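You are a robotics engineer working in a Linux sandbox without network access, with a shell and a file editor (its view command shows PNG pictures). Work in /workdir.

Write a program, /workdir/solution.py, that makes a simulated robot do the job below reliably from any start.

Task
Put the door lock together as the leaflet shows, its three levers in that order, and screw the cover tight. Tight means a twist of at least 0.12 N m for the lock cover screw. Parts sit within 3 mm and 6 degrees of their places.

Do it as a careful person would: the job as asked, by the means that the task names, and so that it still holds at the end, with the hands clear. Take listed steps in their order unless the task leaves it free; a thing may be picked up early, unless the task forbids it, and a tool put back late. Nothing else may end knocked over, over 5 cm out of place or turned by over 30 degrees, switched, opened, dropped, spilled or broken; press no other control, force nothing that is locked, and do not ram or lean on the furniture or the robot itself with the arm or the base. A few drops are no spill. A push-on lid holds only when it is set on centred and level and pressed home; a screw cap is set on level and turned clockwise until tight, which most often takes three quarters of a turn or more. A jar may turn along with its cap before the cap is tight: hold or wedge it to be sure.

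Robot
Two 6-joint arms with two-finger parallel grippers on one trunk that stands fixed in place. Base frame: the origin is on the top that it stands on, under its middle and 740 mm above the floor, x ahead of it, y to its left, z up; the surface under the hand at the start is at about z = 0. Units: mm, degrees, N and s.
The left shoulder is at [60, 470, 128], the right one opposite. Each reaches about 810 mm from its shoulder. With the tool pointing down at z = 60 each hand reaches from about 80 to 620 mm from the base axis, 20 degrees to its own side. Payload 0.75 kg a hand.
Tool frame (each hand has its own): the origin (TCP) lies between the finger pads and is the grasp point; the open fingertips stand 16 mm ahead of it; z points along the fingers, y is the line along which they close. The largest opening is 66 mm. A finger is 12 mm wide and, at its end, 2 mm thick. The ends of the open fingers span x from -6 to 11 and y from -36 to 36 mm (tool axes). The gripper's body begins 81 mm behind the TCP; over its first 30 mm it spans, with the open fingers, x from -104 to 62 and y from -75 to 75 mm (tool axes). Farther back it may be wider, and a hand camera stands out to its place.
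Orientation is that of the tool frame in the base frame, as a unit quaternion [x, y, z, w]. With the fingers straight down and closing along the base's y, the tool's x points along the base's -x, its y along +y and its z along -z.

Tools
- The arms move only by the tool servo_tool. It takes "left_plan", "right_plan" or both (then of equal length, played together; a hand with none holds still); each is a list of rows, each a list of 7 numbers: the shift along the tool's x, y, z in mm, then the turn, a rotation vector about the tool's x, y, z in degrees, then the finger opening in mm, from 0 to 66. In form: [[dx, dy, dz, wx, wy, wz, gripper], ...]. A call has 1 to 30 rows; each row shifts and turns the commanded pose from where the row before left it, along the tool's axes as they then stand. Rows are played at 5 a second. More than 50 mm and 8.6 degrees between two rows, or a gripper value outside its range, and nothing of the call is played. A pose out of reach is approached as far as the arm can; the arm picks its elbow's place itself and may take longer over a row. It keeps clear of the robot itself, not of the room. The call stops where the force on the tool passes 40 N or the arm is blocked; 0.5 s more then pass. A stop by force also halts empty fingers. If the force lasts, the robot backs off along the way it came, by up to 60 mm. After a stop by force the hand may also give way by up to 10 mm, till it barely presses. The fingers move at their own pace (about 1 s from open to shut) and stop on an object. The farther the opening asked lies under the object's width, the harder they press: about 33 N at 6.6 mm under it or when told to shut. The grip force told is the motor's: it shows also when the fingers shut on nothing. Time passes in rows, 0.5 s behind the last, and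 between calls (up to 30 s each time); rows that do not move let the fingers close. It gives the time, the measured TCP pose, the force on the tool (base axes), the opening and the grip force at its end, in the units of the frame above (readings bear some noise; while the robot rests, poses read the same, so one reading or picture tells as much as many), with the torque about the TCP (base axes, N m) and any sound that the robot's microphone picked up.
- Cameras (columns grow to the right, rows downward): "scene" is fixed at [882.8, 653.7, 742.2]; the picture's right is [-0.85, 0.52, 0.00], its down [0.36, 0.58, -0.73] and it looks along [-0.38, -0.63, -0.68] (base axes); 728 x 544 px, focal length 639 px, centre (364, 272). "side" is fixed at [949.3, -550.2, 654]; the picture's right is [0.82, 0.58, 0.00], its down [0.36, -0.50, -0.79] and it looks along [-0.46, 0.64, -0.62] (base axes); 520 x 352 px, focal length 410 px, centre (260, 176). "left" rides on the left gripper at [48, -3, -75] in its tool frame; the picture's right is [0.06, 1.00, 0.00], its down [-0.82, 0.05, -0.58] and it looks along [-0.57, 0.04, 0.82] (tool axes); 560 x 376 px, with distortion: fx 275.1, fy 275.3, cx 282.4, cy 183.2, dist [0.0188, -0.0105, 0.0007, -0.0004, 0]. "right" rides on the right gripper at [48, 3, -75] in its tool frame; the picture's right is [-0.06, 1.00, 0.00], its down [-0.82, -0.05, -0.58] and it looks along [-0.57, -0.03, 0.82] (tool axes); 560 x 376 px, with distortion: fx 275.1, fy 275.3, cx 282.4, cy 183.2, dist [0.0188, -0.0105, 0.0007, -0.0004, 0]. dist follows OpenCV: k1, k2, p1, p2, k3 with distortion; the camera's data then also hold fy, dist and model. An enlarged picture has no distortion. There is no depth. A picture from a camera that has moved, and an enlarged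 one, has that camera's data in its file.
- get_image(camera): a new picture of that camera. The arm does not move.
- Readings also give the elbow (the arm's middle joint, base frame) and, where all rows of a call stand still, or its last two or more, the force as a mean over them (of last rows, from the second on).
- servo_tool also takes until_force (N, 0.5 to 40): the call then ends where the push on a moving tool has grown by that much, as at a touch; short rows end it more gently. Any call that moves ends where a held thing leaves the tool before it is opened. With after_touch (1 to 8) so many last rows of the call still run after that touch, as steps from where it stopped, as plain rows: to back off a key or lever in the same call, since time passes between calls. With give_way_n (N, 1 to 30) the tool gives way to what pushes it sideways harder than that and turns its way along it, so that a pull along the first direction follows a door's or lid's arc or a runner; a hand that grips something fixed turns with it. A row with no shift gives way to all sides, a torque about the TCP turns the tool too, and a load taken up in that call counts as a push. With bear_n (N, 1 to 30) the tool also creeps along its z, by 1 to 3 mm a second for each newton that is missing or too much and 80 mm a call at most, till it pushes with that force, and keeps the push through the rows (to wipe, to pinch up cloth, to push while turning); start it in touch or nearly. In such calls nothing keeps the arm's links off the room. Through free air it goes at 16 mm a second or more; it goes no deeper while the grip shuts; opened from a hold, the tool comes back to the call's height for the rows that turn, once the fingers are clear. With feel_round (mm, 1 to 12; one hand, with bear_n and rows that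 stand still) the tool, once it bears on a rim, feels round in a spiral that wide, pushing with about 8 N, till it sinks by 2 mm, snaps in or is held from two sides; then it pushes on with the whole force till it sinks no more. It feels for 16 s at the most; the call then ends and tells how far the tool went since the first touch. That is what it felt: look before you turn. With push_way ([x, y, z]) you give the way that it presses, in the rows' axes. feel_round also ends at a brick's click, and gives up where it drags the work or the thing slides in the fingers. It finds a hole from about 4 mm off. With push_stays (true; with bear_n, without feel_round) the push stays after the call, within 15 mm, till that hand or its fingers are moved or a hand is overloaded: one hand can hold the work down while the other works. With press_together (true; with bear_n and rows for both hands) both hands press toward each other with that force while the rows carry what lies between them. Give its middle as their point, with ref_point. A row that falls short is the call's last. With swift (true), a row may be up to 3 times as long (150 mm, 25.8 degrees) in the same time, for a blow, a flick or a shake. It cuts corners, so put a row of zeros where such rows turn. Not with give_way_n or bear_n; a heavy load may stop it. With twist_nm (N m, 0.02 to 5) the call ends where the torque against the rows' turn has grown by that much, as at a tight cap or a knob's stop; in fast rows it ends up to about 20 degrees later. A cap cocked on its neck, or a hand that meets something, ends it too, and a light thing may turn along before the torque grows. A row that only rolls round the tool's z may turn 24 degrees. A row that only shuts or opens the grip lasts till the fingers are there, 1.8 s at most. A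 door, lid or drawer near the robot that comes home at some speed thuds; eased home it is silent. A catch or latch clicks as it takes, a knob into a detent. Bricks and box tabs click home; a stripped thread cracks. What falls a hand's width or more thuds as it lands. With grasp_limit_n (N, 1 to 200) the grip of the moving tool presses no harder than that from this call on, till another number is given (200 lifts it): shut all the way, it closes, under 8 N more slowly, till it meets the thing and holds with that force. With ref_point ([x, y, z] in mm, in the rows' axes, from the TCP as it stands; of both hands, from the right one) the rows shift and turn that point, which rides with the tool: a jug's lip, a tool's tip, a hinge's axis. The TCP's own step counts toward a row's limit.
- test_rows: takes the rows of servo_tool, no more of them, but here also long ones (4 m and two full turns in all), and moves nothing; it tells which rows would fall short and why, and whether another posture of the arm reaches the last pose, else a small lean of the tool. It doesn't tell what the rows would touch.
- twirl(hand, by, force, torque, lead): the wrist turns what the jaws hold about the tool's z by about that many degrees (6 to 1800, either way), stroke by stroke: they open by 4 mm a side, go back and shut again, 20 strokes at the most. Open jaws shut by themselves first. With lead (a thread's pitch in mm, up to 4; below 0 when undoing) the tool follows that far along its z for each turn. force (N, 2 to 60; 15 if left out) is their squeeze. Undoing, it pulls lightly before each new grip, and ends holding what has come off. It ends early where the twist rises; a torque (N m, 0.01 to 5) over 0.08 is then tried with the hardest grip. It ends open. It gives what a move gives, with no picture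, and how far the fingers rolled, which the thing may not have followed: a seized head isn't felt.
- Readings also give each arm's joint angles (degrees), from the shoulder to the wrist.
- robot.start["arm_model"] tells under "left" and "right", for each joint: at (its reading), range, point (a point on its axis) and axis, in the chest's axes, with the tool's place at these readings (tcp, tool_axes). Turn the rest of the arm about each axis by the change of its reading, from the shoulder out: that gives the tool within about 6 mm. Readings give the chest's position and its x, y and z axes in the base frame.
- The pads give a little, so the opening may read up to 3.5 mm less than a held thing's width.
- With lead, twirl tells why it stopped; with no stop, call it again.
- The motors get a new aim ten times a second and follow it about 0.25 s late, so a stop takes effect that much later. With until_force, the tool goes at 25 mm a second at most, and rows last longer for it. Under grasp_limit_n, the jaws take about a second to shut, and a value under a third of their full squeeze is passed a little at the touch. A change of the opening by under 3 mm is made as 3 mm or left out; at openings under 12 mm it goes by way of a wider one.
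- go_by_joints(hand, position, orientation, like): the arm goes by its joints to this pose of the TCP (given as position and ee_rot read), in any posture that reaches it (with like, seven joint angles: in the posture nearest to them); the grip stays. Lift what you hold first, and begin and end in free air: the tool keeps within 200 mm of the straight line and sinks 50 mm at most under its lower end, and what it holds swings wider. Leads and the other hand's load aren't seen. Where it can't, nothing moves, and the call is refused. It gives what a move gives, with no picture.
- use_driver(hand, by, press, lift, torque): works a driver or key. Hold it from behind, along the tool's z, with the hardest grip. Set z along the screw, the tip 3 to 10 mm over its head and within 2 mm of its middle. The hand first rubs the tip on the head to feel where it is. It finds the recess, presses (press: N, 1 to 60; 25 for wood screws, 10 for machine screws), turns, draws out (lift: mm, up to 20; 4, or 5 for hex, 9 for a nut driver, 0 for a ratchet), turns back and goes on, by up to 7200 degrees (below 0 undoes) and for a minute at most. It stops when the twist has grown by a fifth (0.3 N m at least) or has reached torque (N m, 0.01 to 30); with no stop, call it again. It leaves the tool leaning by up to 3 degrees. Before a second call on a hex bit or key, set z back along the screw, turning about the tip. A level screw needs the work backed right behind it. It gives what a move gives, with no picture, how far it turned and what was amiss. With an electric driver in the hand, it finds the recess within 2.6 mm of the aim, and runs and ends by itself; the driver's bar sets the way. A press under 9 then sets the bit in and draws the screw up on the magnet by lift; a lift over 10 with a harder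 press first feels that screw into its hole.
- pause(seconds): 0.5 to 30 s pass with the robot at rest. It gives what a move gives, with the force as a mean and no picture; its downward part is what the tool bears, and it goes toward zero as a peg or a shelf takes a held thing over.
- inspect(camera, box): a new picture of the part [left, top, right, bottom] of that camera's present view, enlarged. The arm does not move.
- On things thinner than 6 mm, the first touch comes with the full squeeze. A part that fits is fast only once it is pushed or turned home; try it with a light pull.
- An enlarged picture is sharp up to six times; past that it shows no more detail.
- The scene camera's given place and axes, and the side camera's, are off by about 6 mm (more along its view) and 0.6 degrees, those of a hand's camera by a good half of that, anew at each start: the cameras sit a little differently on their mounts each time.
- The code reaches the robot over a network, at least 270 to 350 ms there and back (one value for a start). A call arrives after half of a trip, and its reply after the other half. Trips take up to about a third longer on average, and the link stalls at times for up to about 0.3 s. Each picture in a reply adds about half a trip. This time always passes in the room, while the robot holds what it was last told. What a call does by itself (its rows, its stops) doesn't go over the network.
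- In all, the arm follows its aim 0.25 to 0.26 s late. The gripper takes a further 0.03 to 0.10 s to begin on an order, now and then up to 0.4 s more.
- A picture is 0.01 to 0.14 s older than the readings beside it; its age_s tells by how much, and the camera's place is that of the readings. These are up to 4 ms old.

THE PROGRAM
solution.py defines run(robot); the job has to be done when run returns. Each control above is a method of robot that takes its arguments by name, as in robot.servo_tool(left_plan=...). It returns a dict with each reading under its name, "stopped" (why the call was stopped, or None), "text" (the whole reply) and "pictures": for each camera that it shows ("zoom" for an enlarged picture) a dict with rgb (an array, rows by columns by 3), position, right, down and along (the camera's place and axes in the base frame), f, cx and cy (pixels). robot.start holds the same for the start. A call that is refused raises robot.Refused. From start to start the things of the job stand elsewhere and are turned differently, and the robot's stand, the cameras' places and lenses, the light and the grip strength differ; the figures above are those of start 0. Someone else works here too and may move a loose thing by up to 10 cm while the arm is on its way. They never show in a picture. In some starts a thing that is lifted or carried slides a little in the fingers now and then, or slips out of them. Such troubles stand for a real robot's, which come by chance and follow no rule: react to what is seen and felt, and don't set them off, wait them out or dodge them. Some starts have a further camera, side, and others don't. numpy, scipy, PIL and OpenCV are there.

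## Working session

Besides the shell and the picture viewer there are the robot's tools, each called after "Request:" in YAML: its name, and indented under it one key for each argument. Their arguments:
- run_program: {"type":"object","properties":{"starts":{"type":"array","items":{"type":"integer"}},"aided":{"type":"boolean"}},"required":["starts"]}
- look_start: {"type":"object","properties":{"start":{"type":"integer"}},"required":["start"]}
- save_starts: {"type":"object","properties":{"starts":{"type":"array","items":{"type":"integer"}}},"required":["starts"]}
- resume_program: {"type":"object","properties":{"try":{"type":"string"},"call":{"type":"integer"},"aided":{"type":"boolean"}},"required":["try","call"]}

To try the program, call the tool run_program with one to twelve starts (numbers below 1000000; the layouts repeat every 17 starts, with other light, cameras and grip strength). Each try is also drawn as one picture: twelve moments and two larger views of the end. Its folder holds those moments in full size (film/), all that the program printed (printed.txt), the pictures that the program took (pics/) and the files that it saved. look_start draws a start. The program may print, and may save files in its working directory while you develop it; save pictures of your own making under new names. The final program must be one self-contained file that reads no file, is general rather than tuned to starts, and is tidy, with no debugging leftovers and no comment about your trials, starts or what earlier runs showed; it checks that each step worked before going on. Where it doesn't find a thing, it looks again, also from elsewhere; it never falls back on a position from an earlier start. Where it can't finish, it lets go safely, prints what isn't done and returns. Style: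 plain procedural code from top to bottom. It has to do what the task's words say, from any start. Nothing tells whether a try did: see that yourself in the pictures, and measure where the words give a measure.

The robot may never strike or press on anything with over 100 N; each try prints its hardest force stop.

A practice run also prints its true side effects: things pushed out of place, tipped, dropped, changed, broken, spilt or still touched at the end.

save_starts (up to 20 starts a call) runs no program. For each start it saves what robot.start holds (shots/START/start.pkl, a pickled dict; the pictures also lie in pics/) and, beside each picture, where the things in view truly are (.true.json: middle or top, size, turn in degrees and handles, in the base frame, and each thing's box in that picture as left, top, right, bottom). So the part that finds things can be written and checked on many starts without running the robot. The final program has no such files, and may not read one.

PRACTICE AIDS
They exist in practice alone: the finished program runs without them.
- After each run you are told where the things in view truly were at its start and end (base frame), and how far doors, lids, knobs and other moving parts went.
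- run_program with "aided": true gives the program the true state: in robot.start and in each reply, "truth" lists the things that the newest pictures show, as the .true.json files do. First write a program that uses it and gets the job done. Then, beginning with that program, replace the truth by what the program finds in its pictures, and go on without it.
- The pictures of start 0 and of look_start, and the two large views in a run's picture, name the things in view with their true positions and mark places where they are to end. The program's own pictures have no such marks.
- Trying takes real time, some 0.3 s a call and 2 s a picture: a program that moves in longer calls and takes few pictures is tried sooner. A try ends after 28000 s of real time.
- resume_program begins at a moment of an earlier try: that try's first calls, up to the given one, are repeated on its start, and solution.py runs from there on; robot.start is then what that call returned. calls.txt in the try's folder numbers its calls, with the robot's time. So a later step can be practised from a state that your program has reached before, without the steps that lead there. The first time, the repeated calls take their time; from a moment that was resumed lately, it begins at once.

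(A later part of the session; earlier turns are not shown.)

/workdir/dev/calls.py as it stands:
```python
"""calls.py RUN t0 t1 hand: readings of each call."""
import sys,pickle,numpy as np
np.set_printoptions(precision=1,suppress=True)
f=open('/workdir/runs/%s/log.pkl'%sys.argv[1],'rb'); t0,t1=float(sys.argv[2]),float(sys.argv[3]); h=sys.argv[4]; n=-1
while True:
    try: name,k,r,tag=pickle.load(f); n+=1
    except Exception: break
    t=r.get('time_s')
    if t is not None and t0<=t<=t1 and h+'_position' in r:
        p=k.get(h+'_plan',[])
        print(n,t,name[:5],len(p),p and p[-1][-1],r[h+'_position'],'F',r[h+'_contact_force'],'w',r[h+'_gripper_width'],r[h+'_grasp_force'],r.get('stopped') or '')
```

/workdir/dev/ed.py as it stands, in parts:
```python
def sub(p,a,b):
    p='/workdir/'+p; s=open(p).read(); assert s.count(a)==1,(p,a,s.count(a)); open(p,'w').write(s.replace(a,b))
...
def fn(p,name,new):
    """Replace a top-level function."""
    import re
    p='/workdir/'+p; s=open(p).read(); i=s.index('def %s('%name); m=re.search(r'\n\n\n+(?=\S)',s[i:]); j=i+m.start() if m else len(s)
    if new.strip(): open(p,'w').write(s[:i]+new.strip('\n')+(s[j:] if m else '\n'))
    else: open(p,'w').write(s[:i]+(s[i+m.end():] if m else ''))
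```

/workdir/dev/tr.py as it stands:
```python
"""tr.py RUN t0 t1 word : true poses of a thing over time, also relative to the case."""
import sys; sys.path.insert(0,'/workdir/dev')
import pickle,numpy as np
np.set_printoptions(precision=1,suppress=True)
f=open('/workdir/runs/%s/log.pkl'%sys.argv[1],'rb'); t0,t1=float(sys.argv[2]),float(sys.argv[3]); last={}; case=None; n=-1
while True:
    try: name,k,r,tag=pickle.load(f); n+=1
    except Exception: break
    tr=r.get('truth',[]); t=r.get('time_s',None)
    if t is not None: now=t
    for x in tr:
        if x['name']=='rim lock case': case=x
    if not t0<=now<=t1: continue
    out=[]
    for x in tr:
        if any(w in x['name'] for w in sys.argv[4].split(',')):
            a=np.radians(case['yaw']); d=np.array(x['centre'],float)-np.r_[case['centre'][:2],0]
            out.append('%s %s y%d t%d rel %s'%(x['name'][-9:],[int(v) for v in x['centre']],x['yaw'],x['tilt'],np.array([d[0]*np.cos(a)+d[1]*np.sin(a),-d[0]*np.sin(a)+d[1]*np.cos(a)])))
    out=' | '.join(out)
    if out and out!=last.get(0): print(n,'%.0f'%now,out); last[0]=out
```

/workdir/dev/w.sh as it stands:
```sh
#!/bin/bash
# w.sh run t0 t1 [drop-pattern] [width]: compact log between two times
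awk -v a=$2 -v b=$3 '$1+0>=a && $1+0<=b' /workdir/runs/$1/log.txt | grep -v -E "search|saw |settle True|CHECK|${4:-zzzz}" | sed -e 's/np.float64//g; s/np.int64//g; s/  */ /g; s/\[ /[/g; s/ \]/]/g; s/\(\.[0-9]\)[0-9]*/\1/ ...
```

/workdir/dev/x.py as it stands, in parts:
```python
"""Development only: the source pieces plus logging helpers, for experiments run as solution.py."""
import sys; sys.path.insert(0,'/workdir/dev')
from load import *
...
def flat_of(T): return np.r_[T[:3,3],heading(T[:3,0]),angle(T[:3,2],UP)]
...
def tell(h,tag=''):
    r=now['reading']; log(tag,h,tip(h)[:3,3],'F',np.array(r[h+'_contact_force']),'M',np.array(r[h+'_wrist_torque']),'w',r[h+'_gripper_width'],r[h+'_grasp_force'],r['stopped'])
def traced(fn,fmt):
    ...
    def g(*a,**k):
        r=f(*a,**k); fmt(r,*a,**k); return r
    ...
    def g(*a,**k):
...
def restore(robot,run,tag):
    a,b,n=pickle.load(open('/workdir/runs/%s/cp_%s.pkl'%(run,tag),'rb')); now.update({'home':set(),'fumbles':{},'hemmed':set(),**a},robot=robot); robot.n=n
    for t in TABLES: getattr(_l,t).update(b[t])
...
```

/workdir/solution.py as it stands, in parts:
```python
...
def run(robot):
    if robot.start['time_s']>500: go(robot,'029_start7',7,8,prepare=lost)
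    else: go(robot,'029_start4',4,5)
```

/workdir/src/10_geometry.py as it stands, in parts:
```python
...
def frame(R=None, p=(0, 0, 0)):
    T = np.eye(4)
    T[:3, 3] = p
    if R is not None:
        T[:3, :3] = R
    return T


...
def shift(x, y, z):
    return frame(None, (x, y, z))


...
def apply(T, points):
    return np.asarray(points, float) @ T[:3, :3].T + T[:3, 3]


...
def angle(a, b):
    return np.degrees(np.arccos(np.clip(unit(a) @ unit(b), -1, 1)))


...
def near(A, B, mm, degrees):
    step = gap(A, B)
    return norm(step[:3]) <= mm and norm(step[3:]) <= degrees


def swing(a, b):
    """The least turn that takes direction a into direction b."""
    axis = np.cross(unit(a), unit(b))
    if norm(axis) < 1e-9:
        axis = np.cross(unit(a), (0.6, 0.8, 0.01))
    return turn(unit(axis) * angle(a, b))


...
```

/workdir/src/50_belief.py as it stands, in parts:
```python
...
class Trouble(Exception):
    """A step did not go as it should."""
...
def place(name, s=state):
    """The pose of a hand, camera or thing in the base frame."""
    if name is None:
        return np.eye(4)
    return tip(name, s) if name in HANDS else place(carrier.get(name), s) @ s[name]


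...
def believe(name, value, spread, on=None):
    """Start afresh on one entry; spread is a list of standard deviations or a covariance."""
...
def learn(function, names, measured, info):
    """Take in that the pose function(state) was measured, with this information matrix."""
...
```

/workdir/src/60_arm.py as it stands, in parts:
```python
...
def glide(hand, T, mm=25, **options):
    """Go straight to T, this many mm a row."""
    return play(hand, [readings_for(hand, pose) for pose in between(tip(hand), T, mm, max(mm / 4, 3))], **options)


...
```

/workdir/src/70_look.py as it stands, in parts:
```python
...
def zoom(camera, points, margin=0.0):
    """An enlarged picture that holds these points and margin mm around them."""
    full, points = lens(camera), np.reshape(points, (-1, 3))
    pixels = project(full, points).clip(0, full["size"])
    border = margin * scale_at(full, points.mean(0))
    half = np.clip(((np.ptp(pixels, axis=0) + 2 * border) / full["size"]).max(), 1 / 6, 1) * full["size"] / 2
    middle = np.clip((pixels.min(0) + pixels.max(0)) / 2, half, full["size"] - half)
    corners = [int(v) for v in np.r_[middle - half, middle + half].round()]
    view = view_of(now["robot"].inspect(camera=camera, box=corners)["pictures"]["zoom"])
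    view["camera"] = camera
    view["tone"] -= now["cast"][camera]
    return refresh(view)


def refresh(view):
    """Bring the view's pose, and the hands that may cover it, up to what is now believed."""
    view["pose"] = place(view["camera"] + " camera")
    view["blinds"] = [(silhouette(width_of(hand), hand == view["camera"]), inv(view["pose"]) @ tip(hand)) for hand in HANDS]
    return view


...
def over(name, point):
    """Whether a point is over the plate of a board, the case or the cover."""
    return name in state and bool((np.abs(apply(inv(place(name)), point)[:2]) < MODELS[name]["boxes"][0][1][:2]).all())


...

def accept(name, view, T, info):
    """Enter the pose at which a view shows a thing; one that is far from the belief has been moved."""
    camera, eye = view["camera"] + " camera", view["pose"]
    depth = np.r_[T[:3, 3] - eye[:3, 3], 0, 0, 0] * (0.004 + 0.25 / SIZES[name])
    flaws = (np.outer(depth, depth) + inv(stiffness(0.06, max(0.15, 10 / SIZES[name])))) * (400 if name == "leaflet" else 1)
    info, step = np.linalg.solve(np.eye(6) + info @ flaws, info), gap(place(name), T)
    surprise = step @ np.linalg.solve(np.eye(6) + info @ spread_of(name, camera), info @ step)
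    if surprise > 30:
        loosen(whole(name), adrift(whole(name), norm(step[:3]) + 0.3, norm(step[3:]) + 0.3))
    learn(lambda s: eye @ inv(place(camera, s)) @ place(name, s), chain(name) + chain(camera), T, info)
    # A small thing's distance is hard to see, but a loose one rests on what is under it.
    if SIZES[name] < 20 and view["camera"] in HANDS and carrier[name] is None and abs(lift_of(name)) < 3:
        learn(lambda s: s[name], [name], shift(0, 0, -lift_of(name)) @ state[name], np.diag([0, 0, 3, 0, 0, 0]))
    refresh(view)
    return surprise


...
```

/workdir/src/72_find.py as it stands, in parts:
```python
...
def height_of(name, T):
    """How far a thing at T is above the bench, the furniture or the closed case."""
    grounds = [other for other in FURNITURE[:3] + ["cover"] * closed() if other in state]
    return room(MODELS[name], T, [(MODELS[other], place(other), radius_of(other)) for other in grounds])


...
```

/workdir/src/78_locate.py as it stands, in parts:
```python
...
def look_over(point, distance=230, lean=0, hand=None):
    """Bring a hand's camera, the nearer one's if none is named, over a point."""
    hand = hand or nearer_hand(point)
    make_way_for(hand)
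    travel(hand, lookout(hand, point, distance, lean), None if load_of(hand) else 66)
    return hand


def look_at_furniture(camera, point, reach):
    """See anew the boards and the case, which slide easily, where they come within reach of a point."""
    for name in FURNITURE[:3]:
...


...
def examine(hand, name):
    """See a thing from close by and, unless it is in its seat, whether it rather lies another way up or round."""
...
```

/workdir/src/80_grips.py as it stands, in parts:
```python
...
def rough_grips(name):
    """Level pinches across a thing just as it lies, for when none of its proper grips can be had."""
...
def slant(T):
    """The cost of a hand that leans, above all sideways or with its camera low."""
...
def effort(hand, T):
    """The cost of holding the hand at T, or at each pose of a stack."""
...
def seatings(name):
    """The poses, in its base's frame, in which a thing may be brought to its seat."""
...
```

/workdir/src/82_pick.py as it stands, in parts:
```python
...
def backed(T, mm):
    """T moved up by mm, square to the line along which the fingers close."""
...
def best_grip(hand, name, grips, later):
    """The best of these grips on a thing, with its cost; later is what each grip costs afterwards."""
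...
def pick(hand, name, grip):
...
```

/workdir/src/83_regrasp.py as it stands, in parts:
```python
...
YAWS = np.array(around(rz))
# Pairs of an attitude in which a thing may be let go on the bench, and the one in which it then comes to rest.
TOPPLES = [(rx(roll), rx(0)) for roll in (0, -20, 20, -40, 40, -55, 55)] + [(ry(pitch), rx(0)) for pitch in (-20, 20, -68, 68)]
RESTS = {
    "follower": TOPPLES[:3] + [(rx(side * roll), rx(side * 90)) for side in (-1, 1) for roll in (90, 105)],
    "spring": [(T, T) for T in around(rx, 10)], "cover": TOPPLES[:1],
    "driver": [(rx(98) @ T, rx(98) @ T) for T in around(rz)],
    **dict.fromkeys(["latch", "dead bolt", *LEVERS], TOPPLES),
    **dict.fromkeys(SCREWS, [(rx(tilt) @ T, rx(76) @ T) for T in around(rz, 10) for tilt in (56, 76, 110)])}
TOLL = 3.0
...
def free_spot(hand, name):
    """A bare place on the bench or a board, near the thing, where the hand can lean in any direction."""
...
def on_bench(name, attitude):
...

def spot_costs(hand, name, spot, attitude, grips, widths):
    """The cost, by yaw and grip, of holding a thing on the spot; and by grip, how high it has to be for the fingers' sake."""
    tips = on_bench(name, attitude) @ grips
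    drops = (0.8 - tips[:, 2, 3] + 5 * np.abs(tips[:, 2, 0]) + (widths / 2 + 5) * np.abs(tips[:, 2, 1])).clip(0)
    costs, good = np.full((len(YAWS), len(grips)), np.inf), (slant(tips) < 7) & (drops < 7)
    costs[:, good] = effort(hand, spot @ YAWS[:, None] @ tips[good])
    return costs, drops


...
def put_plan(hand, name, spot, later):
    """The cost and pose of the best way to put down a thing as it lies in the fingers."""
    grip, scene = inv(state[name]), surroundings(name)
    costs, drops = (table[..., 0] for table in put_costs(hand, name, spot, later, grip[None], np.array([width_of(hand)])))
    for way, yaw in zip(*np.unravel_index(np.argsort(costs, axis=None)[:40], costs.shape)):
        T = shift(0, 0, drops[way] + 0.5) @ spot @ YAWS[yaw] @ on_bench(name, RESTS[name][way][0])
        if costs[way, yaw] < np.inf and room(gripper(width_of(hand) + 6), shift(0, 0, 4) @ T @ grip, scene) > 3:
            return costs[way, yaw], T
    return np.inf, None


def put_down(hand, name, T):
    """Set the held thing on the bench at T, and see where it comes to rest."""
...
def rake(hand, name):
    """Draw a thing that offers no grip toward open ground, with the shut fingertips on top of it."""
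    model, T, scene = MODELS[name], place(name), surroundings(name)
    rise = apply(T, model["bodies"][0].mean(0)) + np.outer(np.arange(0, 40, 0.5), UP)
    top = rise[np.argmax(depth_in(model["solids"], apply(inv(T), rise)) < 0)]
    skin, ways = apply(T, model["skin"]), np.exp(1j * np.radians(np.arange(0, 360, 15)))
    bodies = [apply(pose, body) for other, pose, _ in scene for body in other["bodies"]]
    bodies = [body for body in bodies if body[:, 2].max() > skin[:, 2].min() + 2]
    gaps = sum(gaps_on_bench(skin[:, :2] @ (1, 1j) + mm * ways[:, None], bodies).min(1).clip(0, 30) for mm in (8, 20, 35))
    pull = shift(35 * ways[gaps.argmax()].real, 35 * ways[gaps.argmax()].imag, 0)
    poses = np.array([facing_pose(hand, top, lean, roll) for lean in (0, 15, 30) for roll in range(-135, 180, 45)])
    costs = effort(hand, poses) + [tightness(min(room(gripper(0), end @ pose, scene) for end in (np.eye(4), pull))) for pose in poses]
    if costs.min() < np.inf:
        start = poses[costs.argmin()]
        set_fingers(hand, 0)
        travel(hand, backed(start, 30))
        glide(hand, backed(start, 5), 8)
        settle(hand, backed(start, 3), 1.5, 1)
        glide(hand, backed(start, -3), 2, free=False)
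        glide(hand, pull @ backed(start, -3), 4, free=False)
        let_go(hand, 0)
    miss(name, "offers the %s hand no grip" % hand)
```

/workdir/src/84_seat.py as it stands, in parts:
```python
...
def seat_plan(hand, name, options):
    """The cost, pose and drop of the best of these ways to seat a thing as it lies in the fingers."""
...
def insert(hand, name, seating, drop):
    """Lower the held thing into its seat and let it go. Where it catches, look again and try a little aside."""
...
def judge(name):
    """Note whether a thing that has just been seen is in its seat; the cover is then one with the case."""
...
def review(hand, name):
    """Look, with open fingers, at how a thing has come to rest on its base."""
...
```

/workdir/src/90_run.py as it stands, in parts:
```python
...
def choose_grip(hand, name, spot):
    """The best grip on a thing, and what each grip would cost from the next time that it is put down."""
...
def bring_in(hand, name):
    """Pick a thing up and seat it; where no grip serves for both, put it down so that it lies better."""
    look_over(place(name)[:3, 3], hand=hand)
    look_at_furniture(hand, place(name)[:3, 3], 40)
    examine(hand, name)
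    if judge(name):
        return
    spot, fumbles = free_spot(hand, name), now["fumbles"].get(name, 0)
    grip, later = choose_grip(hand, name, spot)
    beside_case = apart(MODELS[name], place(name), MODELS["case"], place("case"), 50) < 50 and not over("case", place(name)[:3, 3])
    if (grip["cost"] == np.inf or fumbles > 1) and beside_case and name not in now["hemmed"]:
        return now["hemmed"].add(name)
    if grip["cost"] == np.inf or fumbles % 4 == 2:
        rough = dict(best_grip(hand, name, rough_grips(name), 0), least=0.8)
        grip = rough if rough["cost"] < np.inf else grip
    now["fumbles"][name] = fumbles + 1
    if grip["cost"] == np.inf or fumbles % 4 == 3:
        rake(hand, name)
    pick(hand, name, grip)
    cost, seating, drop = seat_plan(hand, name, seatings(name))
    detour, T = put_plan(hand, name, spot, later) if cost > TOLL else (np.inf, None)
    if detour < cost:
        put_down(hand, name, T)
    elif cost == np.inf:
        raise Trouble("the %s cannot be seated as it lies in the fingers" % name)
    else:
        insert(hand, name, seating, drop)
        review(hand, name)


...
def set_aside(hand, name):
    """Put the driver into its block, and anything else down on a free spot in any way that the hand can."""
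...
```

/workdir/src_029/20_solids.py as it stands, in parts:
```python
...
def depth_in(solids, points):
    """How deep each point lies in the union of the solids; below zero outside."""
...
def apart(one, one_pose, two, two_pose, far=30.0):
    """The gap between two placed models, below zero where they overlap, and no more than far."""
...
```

```bash
cd /workdir && python dev/calls.py 031_start7 685 708 right | cut -c1-130; dev/w.sh 031_start7 870 1600 "settle\|sink\|True $\|best_grip.*inf\|!! [bf]" 170 | grep -v "True *$" | head -90; python dev/tr.py 030_start4 0 2000 "parts board" | awk '{print $1,$2,$5,$6,$7,$8}' | uniq -f2 | head
```

```text
52 685.0 servo 28 66.0 [437.4, -115.5, 140.7] F [4.0, 3.4, -0.1] w 65.9 0.1 
55 690.6 servo 1 0.0 [437.1, -115.4, 141.9] F [3.9, 2.4, -0.1] w 0.0 22.3 
56 694.2 servo 14 0.0 [466.0, -113.4, 53.6] F [0.4, -0.5, 1.5] w 0.0 22.3 
57 696.1 servo 5 0.0 [462.8, -113.7, 28.3] F [0.5, -0.3, 1.8] w 0.0 22.6 
58 697.5 servo 2 0.0 [463.1, -114.3, 26.4] F [-4.9, -3.3, -1.2] w 0.0 22.6 
59 699.3 servo 5 0.0 [463.6, -112.9, 22.0] F [1.2, 1.1, 9.2] w 0.0 22.4 
60 702.2 servo 10 0.0 [472.1, -80.5, 21.9] F [-5.7, -5.2, 0.5] w 0.0 22.4 
61 703.5 servo 2 0.0 [472.6, -80.0, 22.3] F [1.8, 0.8, 0.1] w 0.0 21.9 
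62 704.5 servo 1 0.0 [472.6, -80.0, 22.4] F [0.6, 0.4, -0.8] w 0.0 22.6 
63 706.9 servo 7 0.0 [472.2, -79.8, 65.4] F [-0.2, -0.3, -2.4] w 0.0 22.6 
870 ENTER #48 copper lever right [473.3 -108.7 2.1 173.7 167.5]
870 best_grip right copper lever inf
870 best_grip right copper lever inf
870 best_grip right copper lever inf
870 best_grip right copper lever inf
870 best_grip right copper lever ROUGH inf
870 RAKE copper lever [473.3 -108.7 2.1 173.7 167.5] ([471, -104, 2], 174, 180)
896 !! rake the copper lever offers the right hand no grip
896 !! bring_in the copper lever offers the right hand no grip
896 !! fit_part the copper lever offers the right hand no grip
896 LOCATE copper lever [473.3 -108.7 2.1]
901 ENTER #50 copper lever right [475.7 -103.2 4.1 174.1 166.4]
901 best_grip left case 4.7 w 3 18 lean 20 [71.5 -27.6 33.4]
901 best_grip right case 1.4 w 3 12 lean 10 [-1.2 45.5 33.1]
901 DRAG right case [407.6 28.5 -165.4] -> [407.6 40.5 -165.4] 1
928 grasp right [420.2 -15.1 34.5] F [1.8 3.2 -0.6] M [-0.1 -0.1 -0.1] w 2.9 31.6 None
930 drag step [2.2 3.7 -0.3] case [410.2 32.3 -165.9] F [-8.1 -14.1 4.]
932 drag step [1.6 4.6 -0.5] case [411.7 37 -165.7] F [-4.7 -12.8 5.4]
938 DRAGGED [411.4 36.8 -165.6]
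948 best_grip right copper lever inf
948 best_grip right copper lever inf
948 best_grip right copper lever inf
948 best_grip right copper lever inf
948 best_grip right copper lever ROUGH 8.4 w 22.7 28 lean 15 [-12.7 0 1.3]
968 grasp right [489.2 -101.6 2.2] F [-0.4 0.1 4.2] M [0 -0 0] w 18.6 32 None
970 seat_plan copper lever cost inf drop 0 lean 163
970 put_plan copper lever cost inf False
970 !! bring_in the copper lever cannot be seated as it lies in the fingers
970 !! fit_part the copper lever cannot be seated as it lies in the fingers
973 put_plan copper lever cost inf False
973 PUT DOWN copper lever [410 -400.1 4.5 164.1 175.2]
985 LOCATE copper lever [410 -400.8 4.9]
991 ENTER #65 copper lever right [409.7 -401.9 -0 164.1 6.1]
991 best_grip left case 10.5 w 3 18 lean 20 [71.5 -28.6 36.2]
991 best_grip right case 1.1 w 3 12 lean 10 [-1.2 45.5 33.1]
991 DRAG right case [411.6 36.8 -165.6] -> [391.6 -23.1 -177.6] 5
1016 grasp right [424.2 -6.8 34.7] F [-1.8 -2.1 0.7] M [-0 0 0] w 2.9 31.4 None
1018 drag step [-16.5 -30.1 -5.4] case [399.2 7.6 -171] F [5.3 10.6 -2.6]
1021 drag step [-3.9 -13.1 0.6] case [394.6 -5.6 -170.3] F [4.4 12. -1.2]
1023 drag step [-6.7 -18.6 -7.1] case [393.6 -23.3 -177.6] F [6. 9.8 -0.8]
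1029 DRAGGED [393.6 -23.2 -177.8]
1039 ENTER #77 copper lever right [410.2 -401.7 1.5 164 173.3]
1039 best_grip right copper lever inf
1039 best_grip right copper lever inf
1039 best_grip right copper lever inf
1039 best_grip right copper lever inf
1039 best_grip right copper lever ROUGH inf
1039 RAKE copper lever [410.2 -401.7 1.5 164 173.3] ([408, -396, 2], 164, 180)
1062 !! rake the copper lever offers the right hand no grip
1062 !! bring_in the copper lever offers the right hand no grip
1062 !! fit_part the copper lever offers the right hand no grip
1062 LOCATE copper lever [410.2 -401.7 1.5]
1067 ENTER #78 copper lever right [437.2 -399 0.4 164.9 7.5]
1069 ENTER #80 copper lever right [437.3 -399.1 1.9 164.8 174.3]
1069 best_grip right copper lever inf
1069 best_grip right copper lever inf
1069 best_grip right copper lever inf
1069 best_grip right copper lever inf
1069 best_grip right copper lever ROUGH 9 w 31.2 46 lean 0 [-13 -0 1.7]
1085 grasp right [451.2 -401.8 0.3] F [-1. -0.4 3.6] M [0. -0.1 0] w 18.6 32.4 None
1087 #83 copper lever right False share 0.1 len 1114
1087 seat_plan copper lever cost inf drop 0 lean 178
1087 put_plan copper lever cost inf False
1087 !! bring_in the copper lever cannot be seated as it lies in the fingers
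1087 !! fit_part the copper lever cannot be seated as it lies in the fingers
1090 put_plan copper lever cost inf False
1090 PUT DOWN copper lever [410 -400 4.1 133.5 178.4]
1098 LOCATE copper lever [408.3 -400.7 5.4]
1103 ENTER #85 copper lever right [408.3 -401.5 0.7 134.3 12.9]
1106 ENTER #87 copper lever right [408.3 -401.6 2. 133.6 165.2]
1106 best_grip right copper lever inf
1106 best_grip right copper lever inf
1106 best_grip right copper lever inf
1106 best_grip right copper lever inf
1106 best_grip right copper lever ROUGH inf
1106 RAKE copper lever [408.3 -401.6 2. 133.6 165.2] ([406, -396, 2], 134, 180)
1130 !! rake the copper lever offers the right hand no grip
1130 !! bring_in the copper lever offers the right hand no grip
1130 !! fit_part the copper lever offers the right hand no grip
1130 LOCATE copper lever [408.3 -401.6 2.]
1135 ENTER #88 copper lever right [409.4 -402.1 3.7 134.3 165.7]
1143 best_grip right copper lever inf
1143 best_grip right copper lever inf
1143 best_grip right copper lever inf
1143 best_grip right copper lever inf
1143 best_grip right copper lever ROUGH 6.5 w 20.5 36 lean 0 [-13 -0.3 2.6]
1166 grasp right [420.5 -407 0.9] F [0.8 1. 5.6] M [-0 -0.1 0] w 18.6 32.2 None
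1168 seat_plan copper lever cost inf drop 0 lean 172
1168 put_plan copper lever cost inf False
1168 !! bring_in the copper lever cannot be seated as it lies in the fingers
0 389 [437, -289, 9] y88
32 466 [444, -314, 9] y95
```

```bash
cd /workdir && cat > /tmp/e3.py <<'E'
import sys; sys.path.insert(0,'/workdir/dev')
from ed import *
sub('src/83_regrasp.py','''        glide(hand, backed(start, -3), 2, free=False)
        glide(hand, pull @ backed(start, -3), 4, free=False)
''','''        glide(hand, backed(start, -6), 2, free=False)
        glide(hand, pull @ backed(start, -6), 4, free=False)
''')
sub('src/83_regrasp.py','for pitch in (-20, 20, -68, 68)]','for pitch in (-20, 20, -68, 68, -76, 76)]')
sub('src/83_regrasp.py','''    **dict.fromkeys(["latch", "dead bolt", *LEVERS], TOPPLES),
''','''    **dict.fromkeys(["latch", "dead bolt"], TOPPLES), **dict.fromkeys(LEVERS, TOPPLES + [(rx(180), rx(180))]),
''')
fn('src/83_regrasp.py','spot_costs','''
def footing(name, attitude, spot):
    """Where a thing in this attitude is put down, and how far the fingers can go below it there.

    An upturned lever goes on the follower's ring, where fingers that lean enough to turn it over can take it."""
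    if name in LEVERS and attitude[2, 2] < -0.9:
        return place("parts board") @ shift(55, -30, 13.5), 4.5
    return spot, 0.0


def spot_costs(hand, name, spot, attitude, grips, widths):
    """The cost, by yaw and grip, of holding a thing on the spot; and by grip, how high it has to be for the fingers' sake."""
    tips, (spot, below) = on_bench(name, attitude) @ grips, footing(name, attitude, spot)
    drops = (0.8 - below - tips[:, 2, 3] + 5 * np.abs(tips[:, 2, 0]) + (widths / 2 + 5) * np.abs(tips[:, 2, 1])).clip(0)
    costs, good = np.full((len(YAWS), len(grips)), np.inf), (slant(tips) < 7) & (drops < 7)
    costs[:, good] = effort(hand, spot @ YAWS[:, None] @ tips[good])
    return costs, drops
''')
sub('src/83_regrasp.py','''        T = shift(0, 0, drops[way] + 0.5) @ spot @ YAWS[yaw] @ on_bench(name, RESTS[name][way][0])
''','''        attitude = RESTS[name][way][0]
        T = shift(0, 0, drops[way] + 0.5) @ footing(name, attitude, spot)[0] @ YAWS[yaw] @ on_bench(name, attitude)
''')
sub('src/70_look.py','''    refresh(view)
    return surprise
''','''    if name in LEVERS and view["camera"] in HANDS and carrier[name] is None and not over("case", T[:3, 3]):
        lay_flat(name)
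    refresh(view)
    return surprise
''')
sub('src/70_look.py','''def accept(name, view, T, info):''','''def lay_flat(name):
    """A lever's tilt is hard to see, but one that is borne under its middle lies flat."""
    T = place(name)
    column = apply(T, MIDDLES[name]) * (1, 1, 0) + np.outer(np.arange(0, 48, 0.5), UP)
    filled = [depth_in(MODELS[board]["solids"], apply(inv(place(board)), column)) > -0.25 for board in FURNITURE[1:3] if board in state]
    middle = column[np.flatnonzero(np.any(filled, axis=0)).max(initial=0)] + MIDDLES[name]
    flat = shift(*middle) @ swing(T[:3, 2], UP * np.sign(T[2, 2])) @ frame(T[:3, :3]) @ shift(*-MIDDLES[name])
    if near(T, flat, 7, 16) and height_of(name, shift(0, 0, 1) @ flat) > -2:
        learn(lambda s: s[name], [name], flat, np.diag([0, 0, 1, 0.5, 0.5, 0]))


def accept(name, view, T, info):''')
fn('src/90_run.py','bring_in','''
def shift_about(hand, name, fumbles):
    """Get a thing that offers no proper grip to lie better: take the case away from it, pinch it anyhow, or rake it."""
    T = place(name)
    if name not in now["hemmed"] and apart(MODELS[name], T, MODELS["case"], place("case"), 50) < 50 and not over("case", T[:3, 3]):
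        return now["hemmed"].add(name)
    grip = dict(best_grip(hand, name, rough_grips(name), 0), least=0.8)
    if grip["cost"] == np.inf or fumbles % 2:
        rake(hand, name)
    pick(hand, name, grip)
    set_aside(hand, name)


def bring_in(hand, name):
    """Pick a thing up and seat it; where no grip serves for both, put it down so that it lies better."""
    look_over(place(name)[:3, 3], hand=hand)
    look_at_furniture(hand, place(name)[:3, 3], 40)
    examine(hand, name)
    if judge(name):
        return
    spot, fumbles = free_spot(hand, name), now["fumbles"].get(name, 0)
    grip, later = choose_grip(hand, name, spot)
    now["fumbles"][name] = fumbles + 1
    if grip["cost"] == np.inf or fumbles % 4 > 1:
        return shift_about(hand, name, fumbles)
    pick(hand, name, grip)
    cost, seating, drop = seat_plan(hand, name, seatings(name))
    detour, T = put_plan(hand, name, spot, later) if cost > TOLL else (np.inf, None)
    if detour < cost:
        put_down(hand, name, T)
    elif cost == np.inf:
        raise Trouble("the %s cannot be seated as it lies in the fingers" % name)
    else:
        insert(hand, name, seating, drop)
        review(hand, name)
''')
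sub('src/90_run.py','''        return now["hemmed"].add(name)
''','''        now["fumbles"][name] = fumbles
        return now["hemmed"].add(name)
''')
E
python /tmp/e3.py; cat > /tmp/t3.py <<'E'
import sys; sys.path.insert(0,'/workdir/dev')
import x; from x import *
import load as L
x.log=lambda *a: print(*[np.round(v,2) if isinstance(v,(float,np.ndarray)) else v for v in a])
class R: pass
def chainplan(name,T,hand='right'):
    believe(name,T,(1,1,1,1,1,1)); now['home'].discard(name)
    for it in range(6):
        print('##',name,flat_of(place(name)).round(1)); t=time.time()
        spot=free_spot(hand,name); g,later=choose_grip(hand,name,spot)
        if g['cost']==np.inf: return
        believe(name,inv(g['pose']),(1,1,1,1,1,1),on=hand); now['reading'][hand+'_gripper_width']=g['width']-1.5
        c=seat_plan(hand,name,seatings(name))[0]
        d,P=put_plan(hand,name,spot,later) if c>TOLL else (np.inf,None)
        print('   t %.1f'%(time.time()-t))
        if not d<c: return
        tilt=P[2,2]
        best=min(RESTS[name],key=lambda ar: angle(ar[0][2,:3],P[2,:3]))
        yaw=(P@inv(best[0]))[:3,:3]; mid=apply(P,MIDDLES[name])
        believe(name,shift(mid[0],mid[1],footing(name,best[1],spot)[0][2,3])@frame(yaw)@on_bench(name,best[1]),(1,1,1,1,1,1))
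restore(R(),'029_start7','7')
for yaw in (0,60,134):
    chainplan('copper lever',shift(410,-430,0)@rz(yaw)@on_bench('copper lever',rx(180)))
E
python /tmp/t3.py 2>&1 | grep -v "best_grip.*inf$"
```

```text
## copper lever [ 410. -430.    3.    0.  180.]
best_grip right copper lever  19.32 w 20.2 35 lean 0 [-17.    0.    1.7]
best_grip right copper lever  19.32 w 20.2 35 lean 0 [-17.    0.    1.7]
seat_plan copper lever cost inf drop 0.0 lean 180
put_plan copper lever cost 17.49 [ 495.66 -175.33   16.8    -5.05  179.98]
   t 11.7
## copper lever [ 495.7 -175.3   16.3   -5.1  180. ]
best_grip right copper lever  13.62 w 20.2 35 lean 50 [-15.08   0.     3.11]
best_grip right copper lever  13.62 w 20.2 35 lean 50 [-15.08   0.     3.11]
best_grip right copper lever  13.62 w 20.2 35 lean 50 [-15.08   0.     3.11]
seat_plan copper lever cost inf drop 0.0 lean 130
put_plan copper lever cost 10.45 [ 411.04 -401.04   32.62  135.     76.  ]
   t 4.0
## copper lever [ 410. -400.    0.  135.    0.]
best_grip right copper lever  2.95 w 20.2 35 lean 10 [-17.03   0.     1.3 ]
seat_plan copper lever cost 0.73 drop 1.5 lean 10
   t 0.1
## copper lever [ 410. -430.    3.   60.  180.]
best_grip right copper lever  19.32 w 20.2 35 lean 0 [-17.    0.    1.7]
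best_grip right copper lever  19.32 w 20.2 35 lean 0 [-17.    0.    1.7]
seat_plan copper lever cost inf drop 0.0 lean 180
put_plan copper lever cost 17.49 [ 495.66 -175.33   16.8    -5.05  179.98]
   t 4.1
## copper lever [ 495.7 -175.3   16.3   -5.1  180. ]
best_grip right copper lever  13.62 w 20.2 35 lean 50 [-15.08   0.     3.11]
best_grip right copper lever  13.62 w 20.2 35 lean 50 [-15.08   0.     3.11]
best_grip right copper lever  13.62 w 20.2 35 lean 50 [-15.08   0.     3.11]
seat_plan copper lever cost inf drop 0.0 lean 130
put_plan copper lever cost 10.45 [ 411.04 -401.04   32.62  135.     76.  ]
   t 4.0
## copper lever [ 410. -400.    0.  135.    0.]
best_grip right copper lever  2.95 w 20.2 35 lean 10 [-17.03   0.     1.3 ]
seat_plan copper lever cost 0.73 drop 1.5 lean 10
   t 0.1
## copper lever [ 410. -430.    3.  134.  180.]
best_grip right copper lever  19.32 w 20.2 35 lean 0 [-17.    0.    1.7]
best_grip right copper lever  19.32 w 20.2 35 lean 0 [-17.    0.    1.7]
seat_plan copper lever cost inf drop 0.0 lean 180
put_plan copper lever cost 17.49 [ 495.66 -175.33   16.8    -5.05  179.98]
   t 4.6
## copper lever [ 495.7 -175.3   16.3   -5.1  180. ]
best_grip right copper lever  13.62 w 20.2 35 lean 50 [-15.08   0.     3.11]
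best_grip right copper lever  13.62 w 20.2 35 lean 50 [-15.08   0.     3.11]
best_grip right copper lever  13.62 w 20.2 35 lean 50 [-15.08   0.     3.11]
seat_plan copper lever cost inf drop 0.0 lean 130
put_plan copper lever cost 10.45 [ 411.04 -401.04   32.62  135.     76.  ]
   t 4.4
## copper lever [ 410. -400.    0.  135.    0.]
best_grip right copper lever  2.95 w 20.2 35 lean 10 [-17.03   0.     1.3 ]
seat_plan copper lever cost 0.73 drop 1.5 lean 10
   t 0.1
```

```bash
cd /workdir; cat solution.py; ls; ls runs | tail -20; wc -c src/*; cat dev/x.py
```

```text
import sys; sys.path.insert(0,'/workdir/dev')
from x import *
def lost():
    now['missed']['copper lever']=np.array([438.,-64,90]); forget('copper lever')
def run(robot):
    if robot.start['time_s']>500: go(robot,'029_start7',7,8,prepare=lost)
    else: go(robot,'029_start4',4,5)
__pycache__
case_ba.pkl
dev
leaf.py
m1.png
m2.png
m3.png
mont.py
pics
plotlay.py
runs
shots
solution.py
src
src_028
src_029
start0
028_start13
028_start2
028_start3
028_start4
028_start5
028_start6
029_start10
029_start11
029_start12
029_start13
029_start14
029_start15
029_start16
029_start4
029_start5
029_start7
029_start8
029_start9
030_start4
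031_start7
  1934 src/10_geometry.py
  4879 src/20_solids.py
 10551 src/30_models.py
  8616 src/40_fit.py
  6868 src/45_search.py
  6207 src/50_belief.py
  6511 src/60_arm.py
  8657 src/70_look.py
  6630 src/72_find.py
  6491 src/75_paths.py
  4725 src/78_locate.py
  9075 src/80_grips.py
  5054 src/82_pick.py
  6764 src/83_regrasp.py
  6217 src/84_seat.py
  7278 src/86_case.py
  5154 src/88_drive.py
  7185 src/90_run.py
118796 total
"""Development only: the source pieces plus logging helpers, for experiments run as solution.py."""
import sys; sys.path.insert(0,'/workdir/dev')
from load import *
import time,pickle,traceback
LOG=None
def log(*a):
    global LOG
    if LOG is None: LOG=open('log.txt','w')
    print('%6.1f'%(now['reading']['time_s'] if 'reading' in now else 0),*[np.round(x,2) if isinstance(x,(float,np.ndarray)) else x for x in a],file=LOG,flush=True)
NAMES={'rim lock case':'case','latch bolt':'latch','latch spring':'spring','spindle follower':'follower','dead bolt':'dead bolt','brass lock lever':'brass lever','blued lock lever':'blued lever','copper lock lever':'copper lever','lock cover':'cover','lock leaflet':'leaflet','short screwdriver':'driver','lock cover board':'tool board','lock parts board':'parts board','lock cover screw':'screw'}
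def flat_of(T): return np.r_[T[:3,3],heading(T[:3,0]),angle(T[:3,2],UP)]
shots=[0]
def snap(view,names,tag=''):
    im=draw(view,[(MODELS[n],place(n)) for n in names if n in state],1)
    shots[0]+=1; cv2.putText(im,'%d %s'%(shots[0],tag),(4,16),0,.5,(255,255,0),1); Image.fromarray(im).save('v%03d.jpg'%shots[0],quality=88)
_accept=accept; __all__=None; del __all__
def accept(name,view,T,info):
    step=gap(place(name),T); s=_accept(name,view,T,info)
    log('  saw',name,view['camera'],'step',step,'surprise %.0f'%s,'support %.2f'%support(MODELS[name],place(name),view,neighbours(name))[0]); return s
import load as _l; _l.accept=accept
def seed(robot):
    """Park, calibrate, and take the furniture from the truth."""
    wake(robot)
    for h in HANDS: park(h); calibrate_fingers(h)
    truth=list(robot.start['truth'])
    for cam in robot.start['pictures']:
        if cam not in HANDS: truth+=[t for t in robot.get_image(camera=cam)['truth'] if t['name'] not in [u['name'] for u in truth]]
    for t in truth:
        if NAMES.get(t['name']) in FURNITURE: believe(NAMES[t['name']],truth_pose(t),(2,2,.2,.05,.05,1))
        if NAMES.get(t['name'])=='driver': believe('driver',shift(*t['centre'][:2],12)@rz(t['yaw']+95),(5,5,2,2,2,5))
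    for cam in robot.start['pictures']:
        if cam in HANDS: continue
        for n in FURNITURE[:3]:
            if n in state: observe(n,zoom(cam,corners_of(n),20),.35)
    return truth
def tell(h,tag=''):
    r=now['reading']; log(tag,h,tip(h)[:3,3],'F',np.array(r[h+'_contact_force']),'M',np.array(r[h+'_wrist_torque']),'w',r[h+'_gripper_width'],r[h+'_grasp_force'],r['stopped'])
def traced(fn,fmt):
    """Replace a source function by one that logs its result."""
    f=getattr(_l,fn)
    def g(*a,**k):
        r=f(*a,**k); fmt(r,*a,**k); return r
    setattr(_l,fn,g); globals()[fn]=g
traced('search',lambda r,name,view,point,att: log('    search',name,view['camera'],point[:2].round(),len(att),'score %.2f'%r[0],flat_of(r[1])))
def tile(view,name,tag=''):
    im=cv2.resize(draw(view,[(MODELS[name],place(name))],2,crop=30),(280,210),interpolation=cv2.INTER_AREA); cv2.putText(im,tag,(3,12),0,.4,(255,255,0),1); return im
def wrapped(fn,before=None,after=None):
    f=getattr(_l,fn)
    def g(*a,**k):
        if before: before(*a,**k)
        try: r=f(*a,**k)
        except Trouble as e: log('!!',fn,e); raise
        except Exception as e:
            if not hasattr(e,'told'): e.told=1; log('!! CRASH',fn,traceback.format_exc()[-900:])
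            raise
        if after: after(r,*a,**k)
        return r
    setattr(_l,fn,g); globals()[fn]=g
TILES=[]
def keep(view,names,tag='',size=(400,270)):
    im=draw(view,[(MODELS[n],place(n)) for n in names if n in state],1) if 0 else view['rgb'].copy()
    for i,n in enumerate(names):
        if n in state: im=draw(view,[(MODELS[n],place(n))],1,neighbours(n),im)
    shots[0]+=1; cv2.putText(im,'%d %s'%(shots[0],tag),(4,18),0,.65,(255,255,0),2); Image.fromarray(im).save('v%03d.jpg'%shots[0],quality=85); return shots[0]
def _obs(r,name,view,*a,**k):
    n=keep(view,[name],name+(' ok' if r else ' NO')); log('  observe #%d'%n,name,view['camera'],r,'' if r else 'share %.2f len %d'%tuple(now['last'][:2]))
wrapped('match',after=lambda r,*a,**k: now.__setitem__('last',r))
wrapped('observe',after=_obs)
wrapped('enter',after=lambda r,name,view,*a: log('ENTER #%d'%keep(view,[name],'enter '+name),name,view['camera'],flat_of(place(name))))
_calls=[0]
wrapped('send',after=lambda r,*a,**k: _calls.__setitem__(0,_calls[0]+1))
wrapped('settle',before=lambda *a,**k: now.__setitem__('c0',_calls[0]),after=lambda r,hand,T,*a,**k: log('  settle',r,'calls',_calls[0]-now['c0'],gap(tip(hand),T)))
wrapped('grasp',after=lambda r,hand,*a: tell(hand,'  grasp'))
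wrapped('best_grip',after=lambda r,hand,name,G,*a,**k: log('best_grip',hand,name,'ROUGH'*(G is not GRIPS[name]),float(r['cost']),*(('w',r['width'],r['opening'],'lean %.0f'%angle((place(name)@r['pose'])[:3,2],-UP),r['pose'][:3,3]) if 'pose' in r else ())))
def seat_err(name):
    return min((gap(SEATS[name]@a,inv(place(BASES[name]))@place(name)) for a in ALIKE.get(name,[np.eye(4)])),key=lambda g:norm(g[3:]))
def _play(r,hand,path,*a,**k):
    if now.get('insink') and load_of(hand): log('     sink',now['insink'],seat_err(now['insink']),'F',np.array(r[hand+'_contact_force']),true_seat(now['insink']))
wrapped('play',after=_play)
wrapped('sink',before=lambda hand,*a: now.__setitem__('insink',load_of(hand)),after=lambda r,*a: now.pop('insink'))
wrapped('slide_case',after=lambda r,step,pivot: log('   drag step',step[[0,1,5]],'case',flat_of(place('case'))[[0,1,3]],'F',np.array(now['reading'][now['hand']+'_contact_force'])))
wrapped('drag_case',before=lambda hand,handle,k,route: (now.__setitem__('hand',hand),log('DRAG',hand,handle,flat_of(place('case'))[[0,1,3]],'->',flat_of(route[-1])[[0,1,3]],len(route))),after=lambda r,*a: log('DRAGGED',flat_of(place('case'))[[0,1,3]]))
wrapped('seat_plan',after=lambda r,hand,name,*a: log('seat_plan',name,'cost %.2f drop %.1f lean %.0f'%(r[0],r[2],angle((r[1]@inv(state[name]))[:3,2],-UP))))
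wrapped('put_plan',after=lambda r,hand,name,*a: log('put_plan',name,'cost %.2f'%r[0],r[1] is not None and flat_of(r[1])))
wrapped('put_down',before=lambda hand,name,T: log('PUT DOWN',name,flat_of(T)))
wrapped('look_at_seat',after=lambda r,hand,name: log('  at seat',name,seat_err(name),true_seat(name)))
wrapped('review',after=lambda r,hand,name: log('REVIEW',name,seated(name),seat_err(name)))
wrapped('locate',before=lambda name: (name not in state or name in now['missed']) and log('LOCATE',name,now['missed'].get(name)))
wrapped('rake',before=lambda hand,name: log('RAKE',name,flat_of(place(name)),true_of(name)))
wrapped('draw_out',before=lambda hand: now.__setitem__('z0',tip(hand)[2,3]),after=lambda r,hand: log('  drawn out',tip(hand)[2,3]-now['z0']))
for _n in ('examine','fit_part','recover','survey','fit_screw','bring_in','run_down','tighten_screws','stow_driver','withdraw'): wrapped(_n)
TABLES=('state','slots','carrier','shoulder','joints','opening','command','bias','doubt')
def checkpoint(tag):
    n=now['robot'].n
    pickle.dump(({k:v for k,v in now.items() if k!='robot'},{t:getattr(_l,t) for t in TABLES},n),open('cp_%s.pkl'%tag.replace(' ','_'),'wb')); log('CHECKPOINT',tag,'call',n,'cpu %.0f'%time.process_time())
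def restore(robot,run,tag):
    a,b,n=pickle.load(open('/workdir/runs/%s/cp_%s.pkl'%(run,tag),'rb')); now.update({'home':set(),'fumbles':{},'hemmed':set(),**a},robot=robot); robot.n=n
    for t in TABLES: getattr(_l,t).update(b[t])
def true_of(name):
    """The truth's entry nearest to the believed place of a thing."""
    c=apply(place(name),MIDDLES[name]); ts=[t for t in now['reading'].get('truth',[]) if NAMES.get(t['name'])==name.split()[-1] or NAMES.get(t['name'])==name]
    t=min(ts,key=lambda t:norm(t['centre']-c),default=None)
    return t and (t['centre'],t['yaw'],t['tilt'])
def true_seat(name):
    """The true middle of a thing relative to its seat, in the base's frame."""
    a,b=true_of(name),true_of(BASES[name])
    return a and b and ('TRUE',(apply(inv(shift(*b[0][:2],0)@rz(b[1])),a[0])-apply(SEATS[name],MIDDLES[name])).round(1).tolist(),'tilt',a[2])
wrapped('turn_wrist',after=lambda r,hand,d: d>0 and log('  stroke',int(d),'w',now['reading'][hand+'_gripper_width'],'z %.1f'%tip(hand)[2,3],[true_of(s) for s in SCREWS if s in state and carrier[s]=='case'],true_of('case')))
def _drive(r,hand,screw): log('DRIVE',screw,'twist %.2f'%r,now.pop('tw'),true_of(screw),true_of('case'))
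wrapped('drive',before=lambda hand,screw: (now.update(tw=[],sc=screw),log('drive from',true_of(screw),true_of('case'),'standing %.1f'%standing(screw))),after=_drive)
wrapped('send',after=lambda r,hand,*a,**k: 'tw' in now and tip(hand)[2,3]<116 and now['tw'].append((round(r[hand+'_wrist_torque'][2]*100),round(r[hand+'_contact_force'][2]),*(place('driver')[:3,3]-hole_of(now['sc'],4.1)).round(1).tolist())))
def _inside(r,*a):
    for n in PARTS[:7]: log('INSIDE',n,true_seat(n),(true_of(n) and true_of('case') and wrap(true_of(n)[1]-true_of('case')[1])))
wrapped('check_inside',after=_inside)
def go(robot,run=None,first=0,last=99,prepare=None):
    """The whole job with checkpoints; or its rest from the checkpoint before step `first` of an earlier run."""
    robot=rec.Rec(robot); t0=time.time()
    if run: restore(robot,run,str(first))
    else: wake(robot)
    if prepare:
        take_reading(robot.start)
        for h in HANDS: lose_track(h); opening[h]=width_of(h)
        prepare()
    try:
        for k,(title,step,*arguments) in enumerate(STEPS):
            if not first<=k<last: continue
            log('====',k,title,'real %.0f'%(time.time()-t0)); checkpoint(str(k))
            reason=persist(getattr(_l,step.__name__) if step.__name__!='g' else step,*arguments)
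            if reason: log('GAVE UP',title,reason); print('GAVE UP',title,reason); break
        log('==== END',persist(withdraw,tries=4),'real %.0f'%(time.time()-t0),'cpu %.0f'%time.process_time())
    except Exception:
        log('CRASH',traceback.format_exc()); print('CRASH',traceback.format_exc()[-300:])
```

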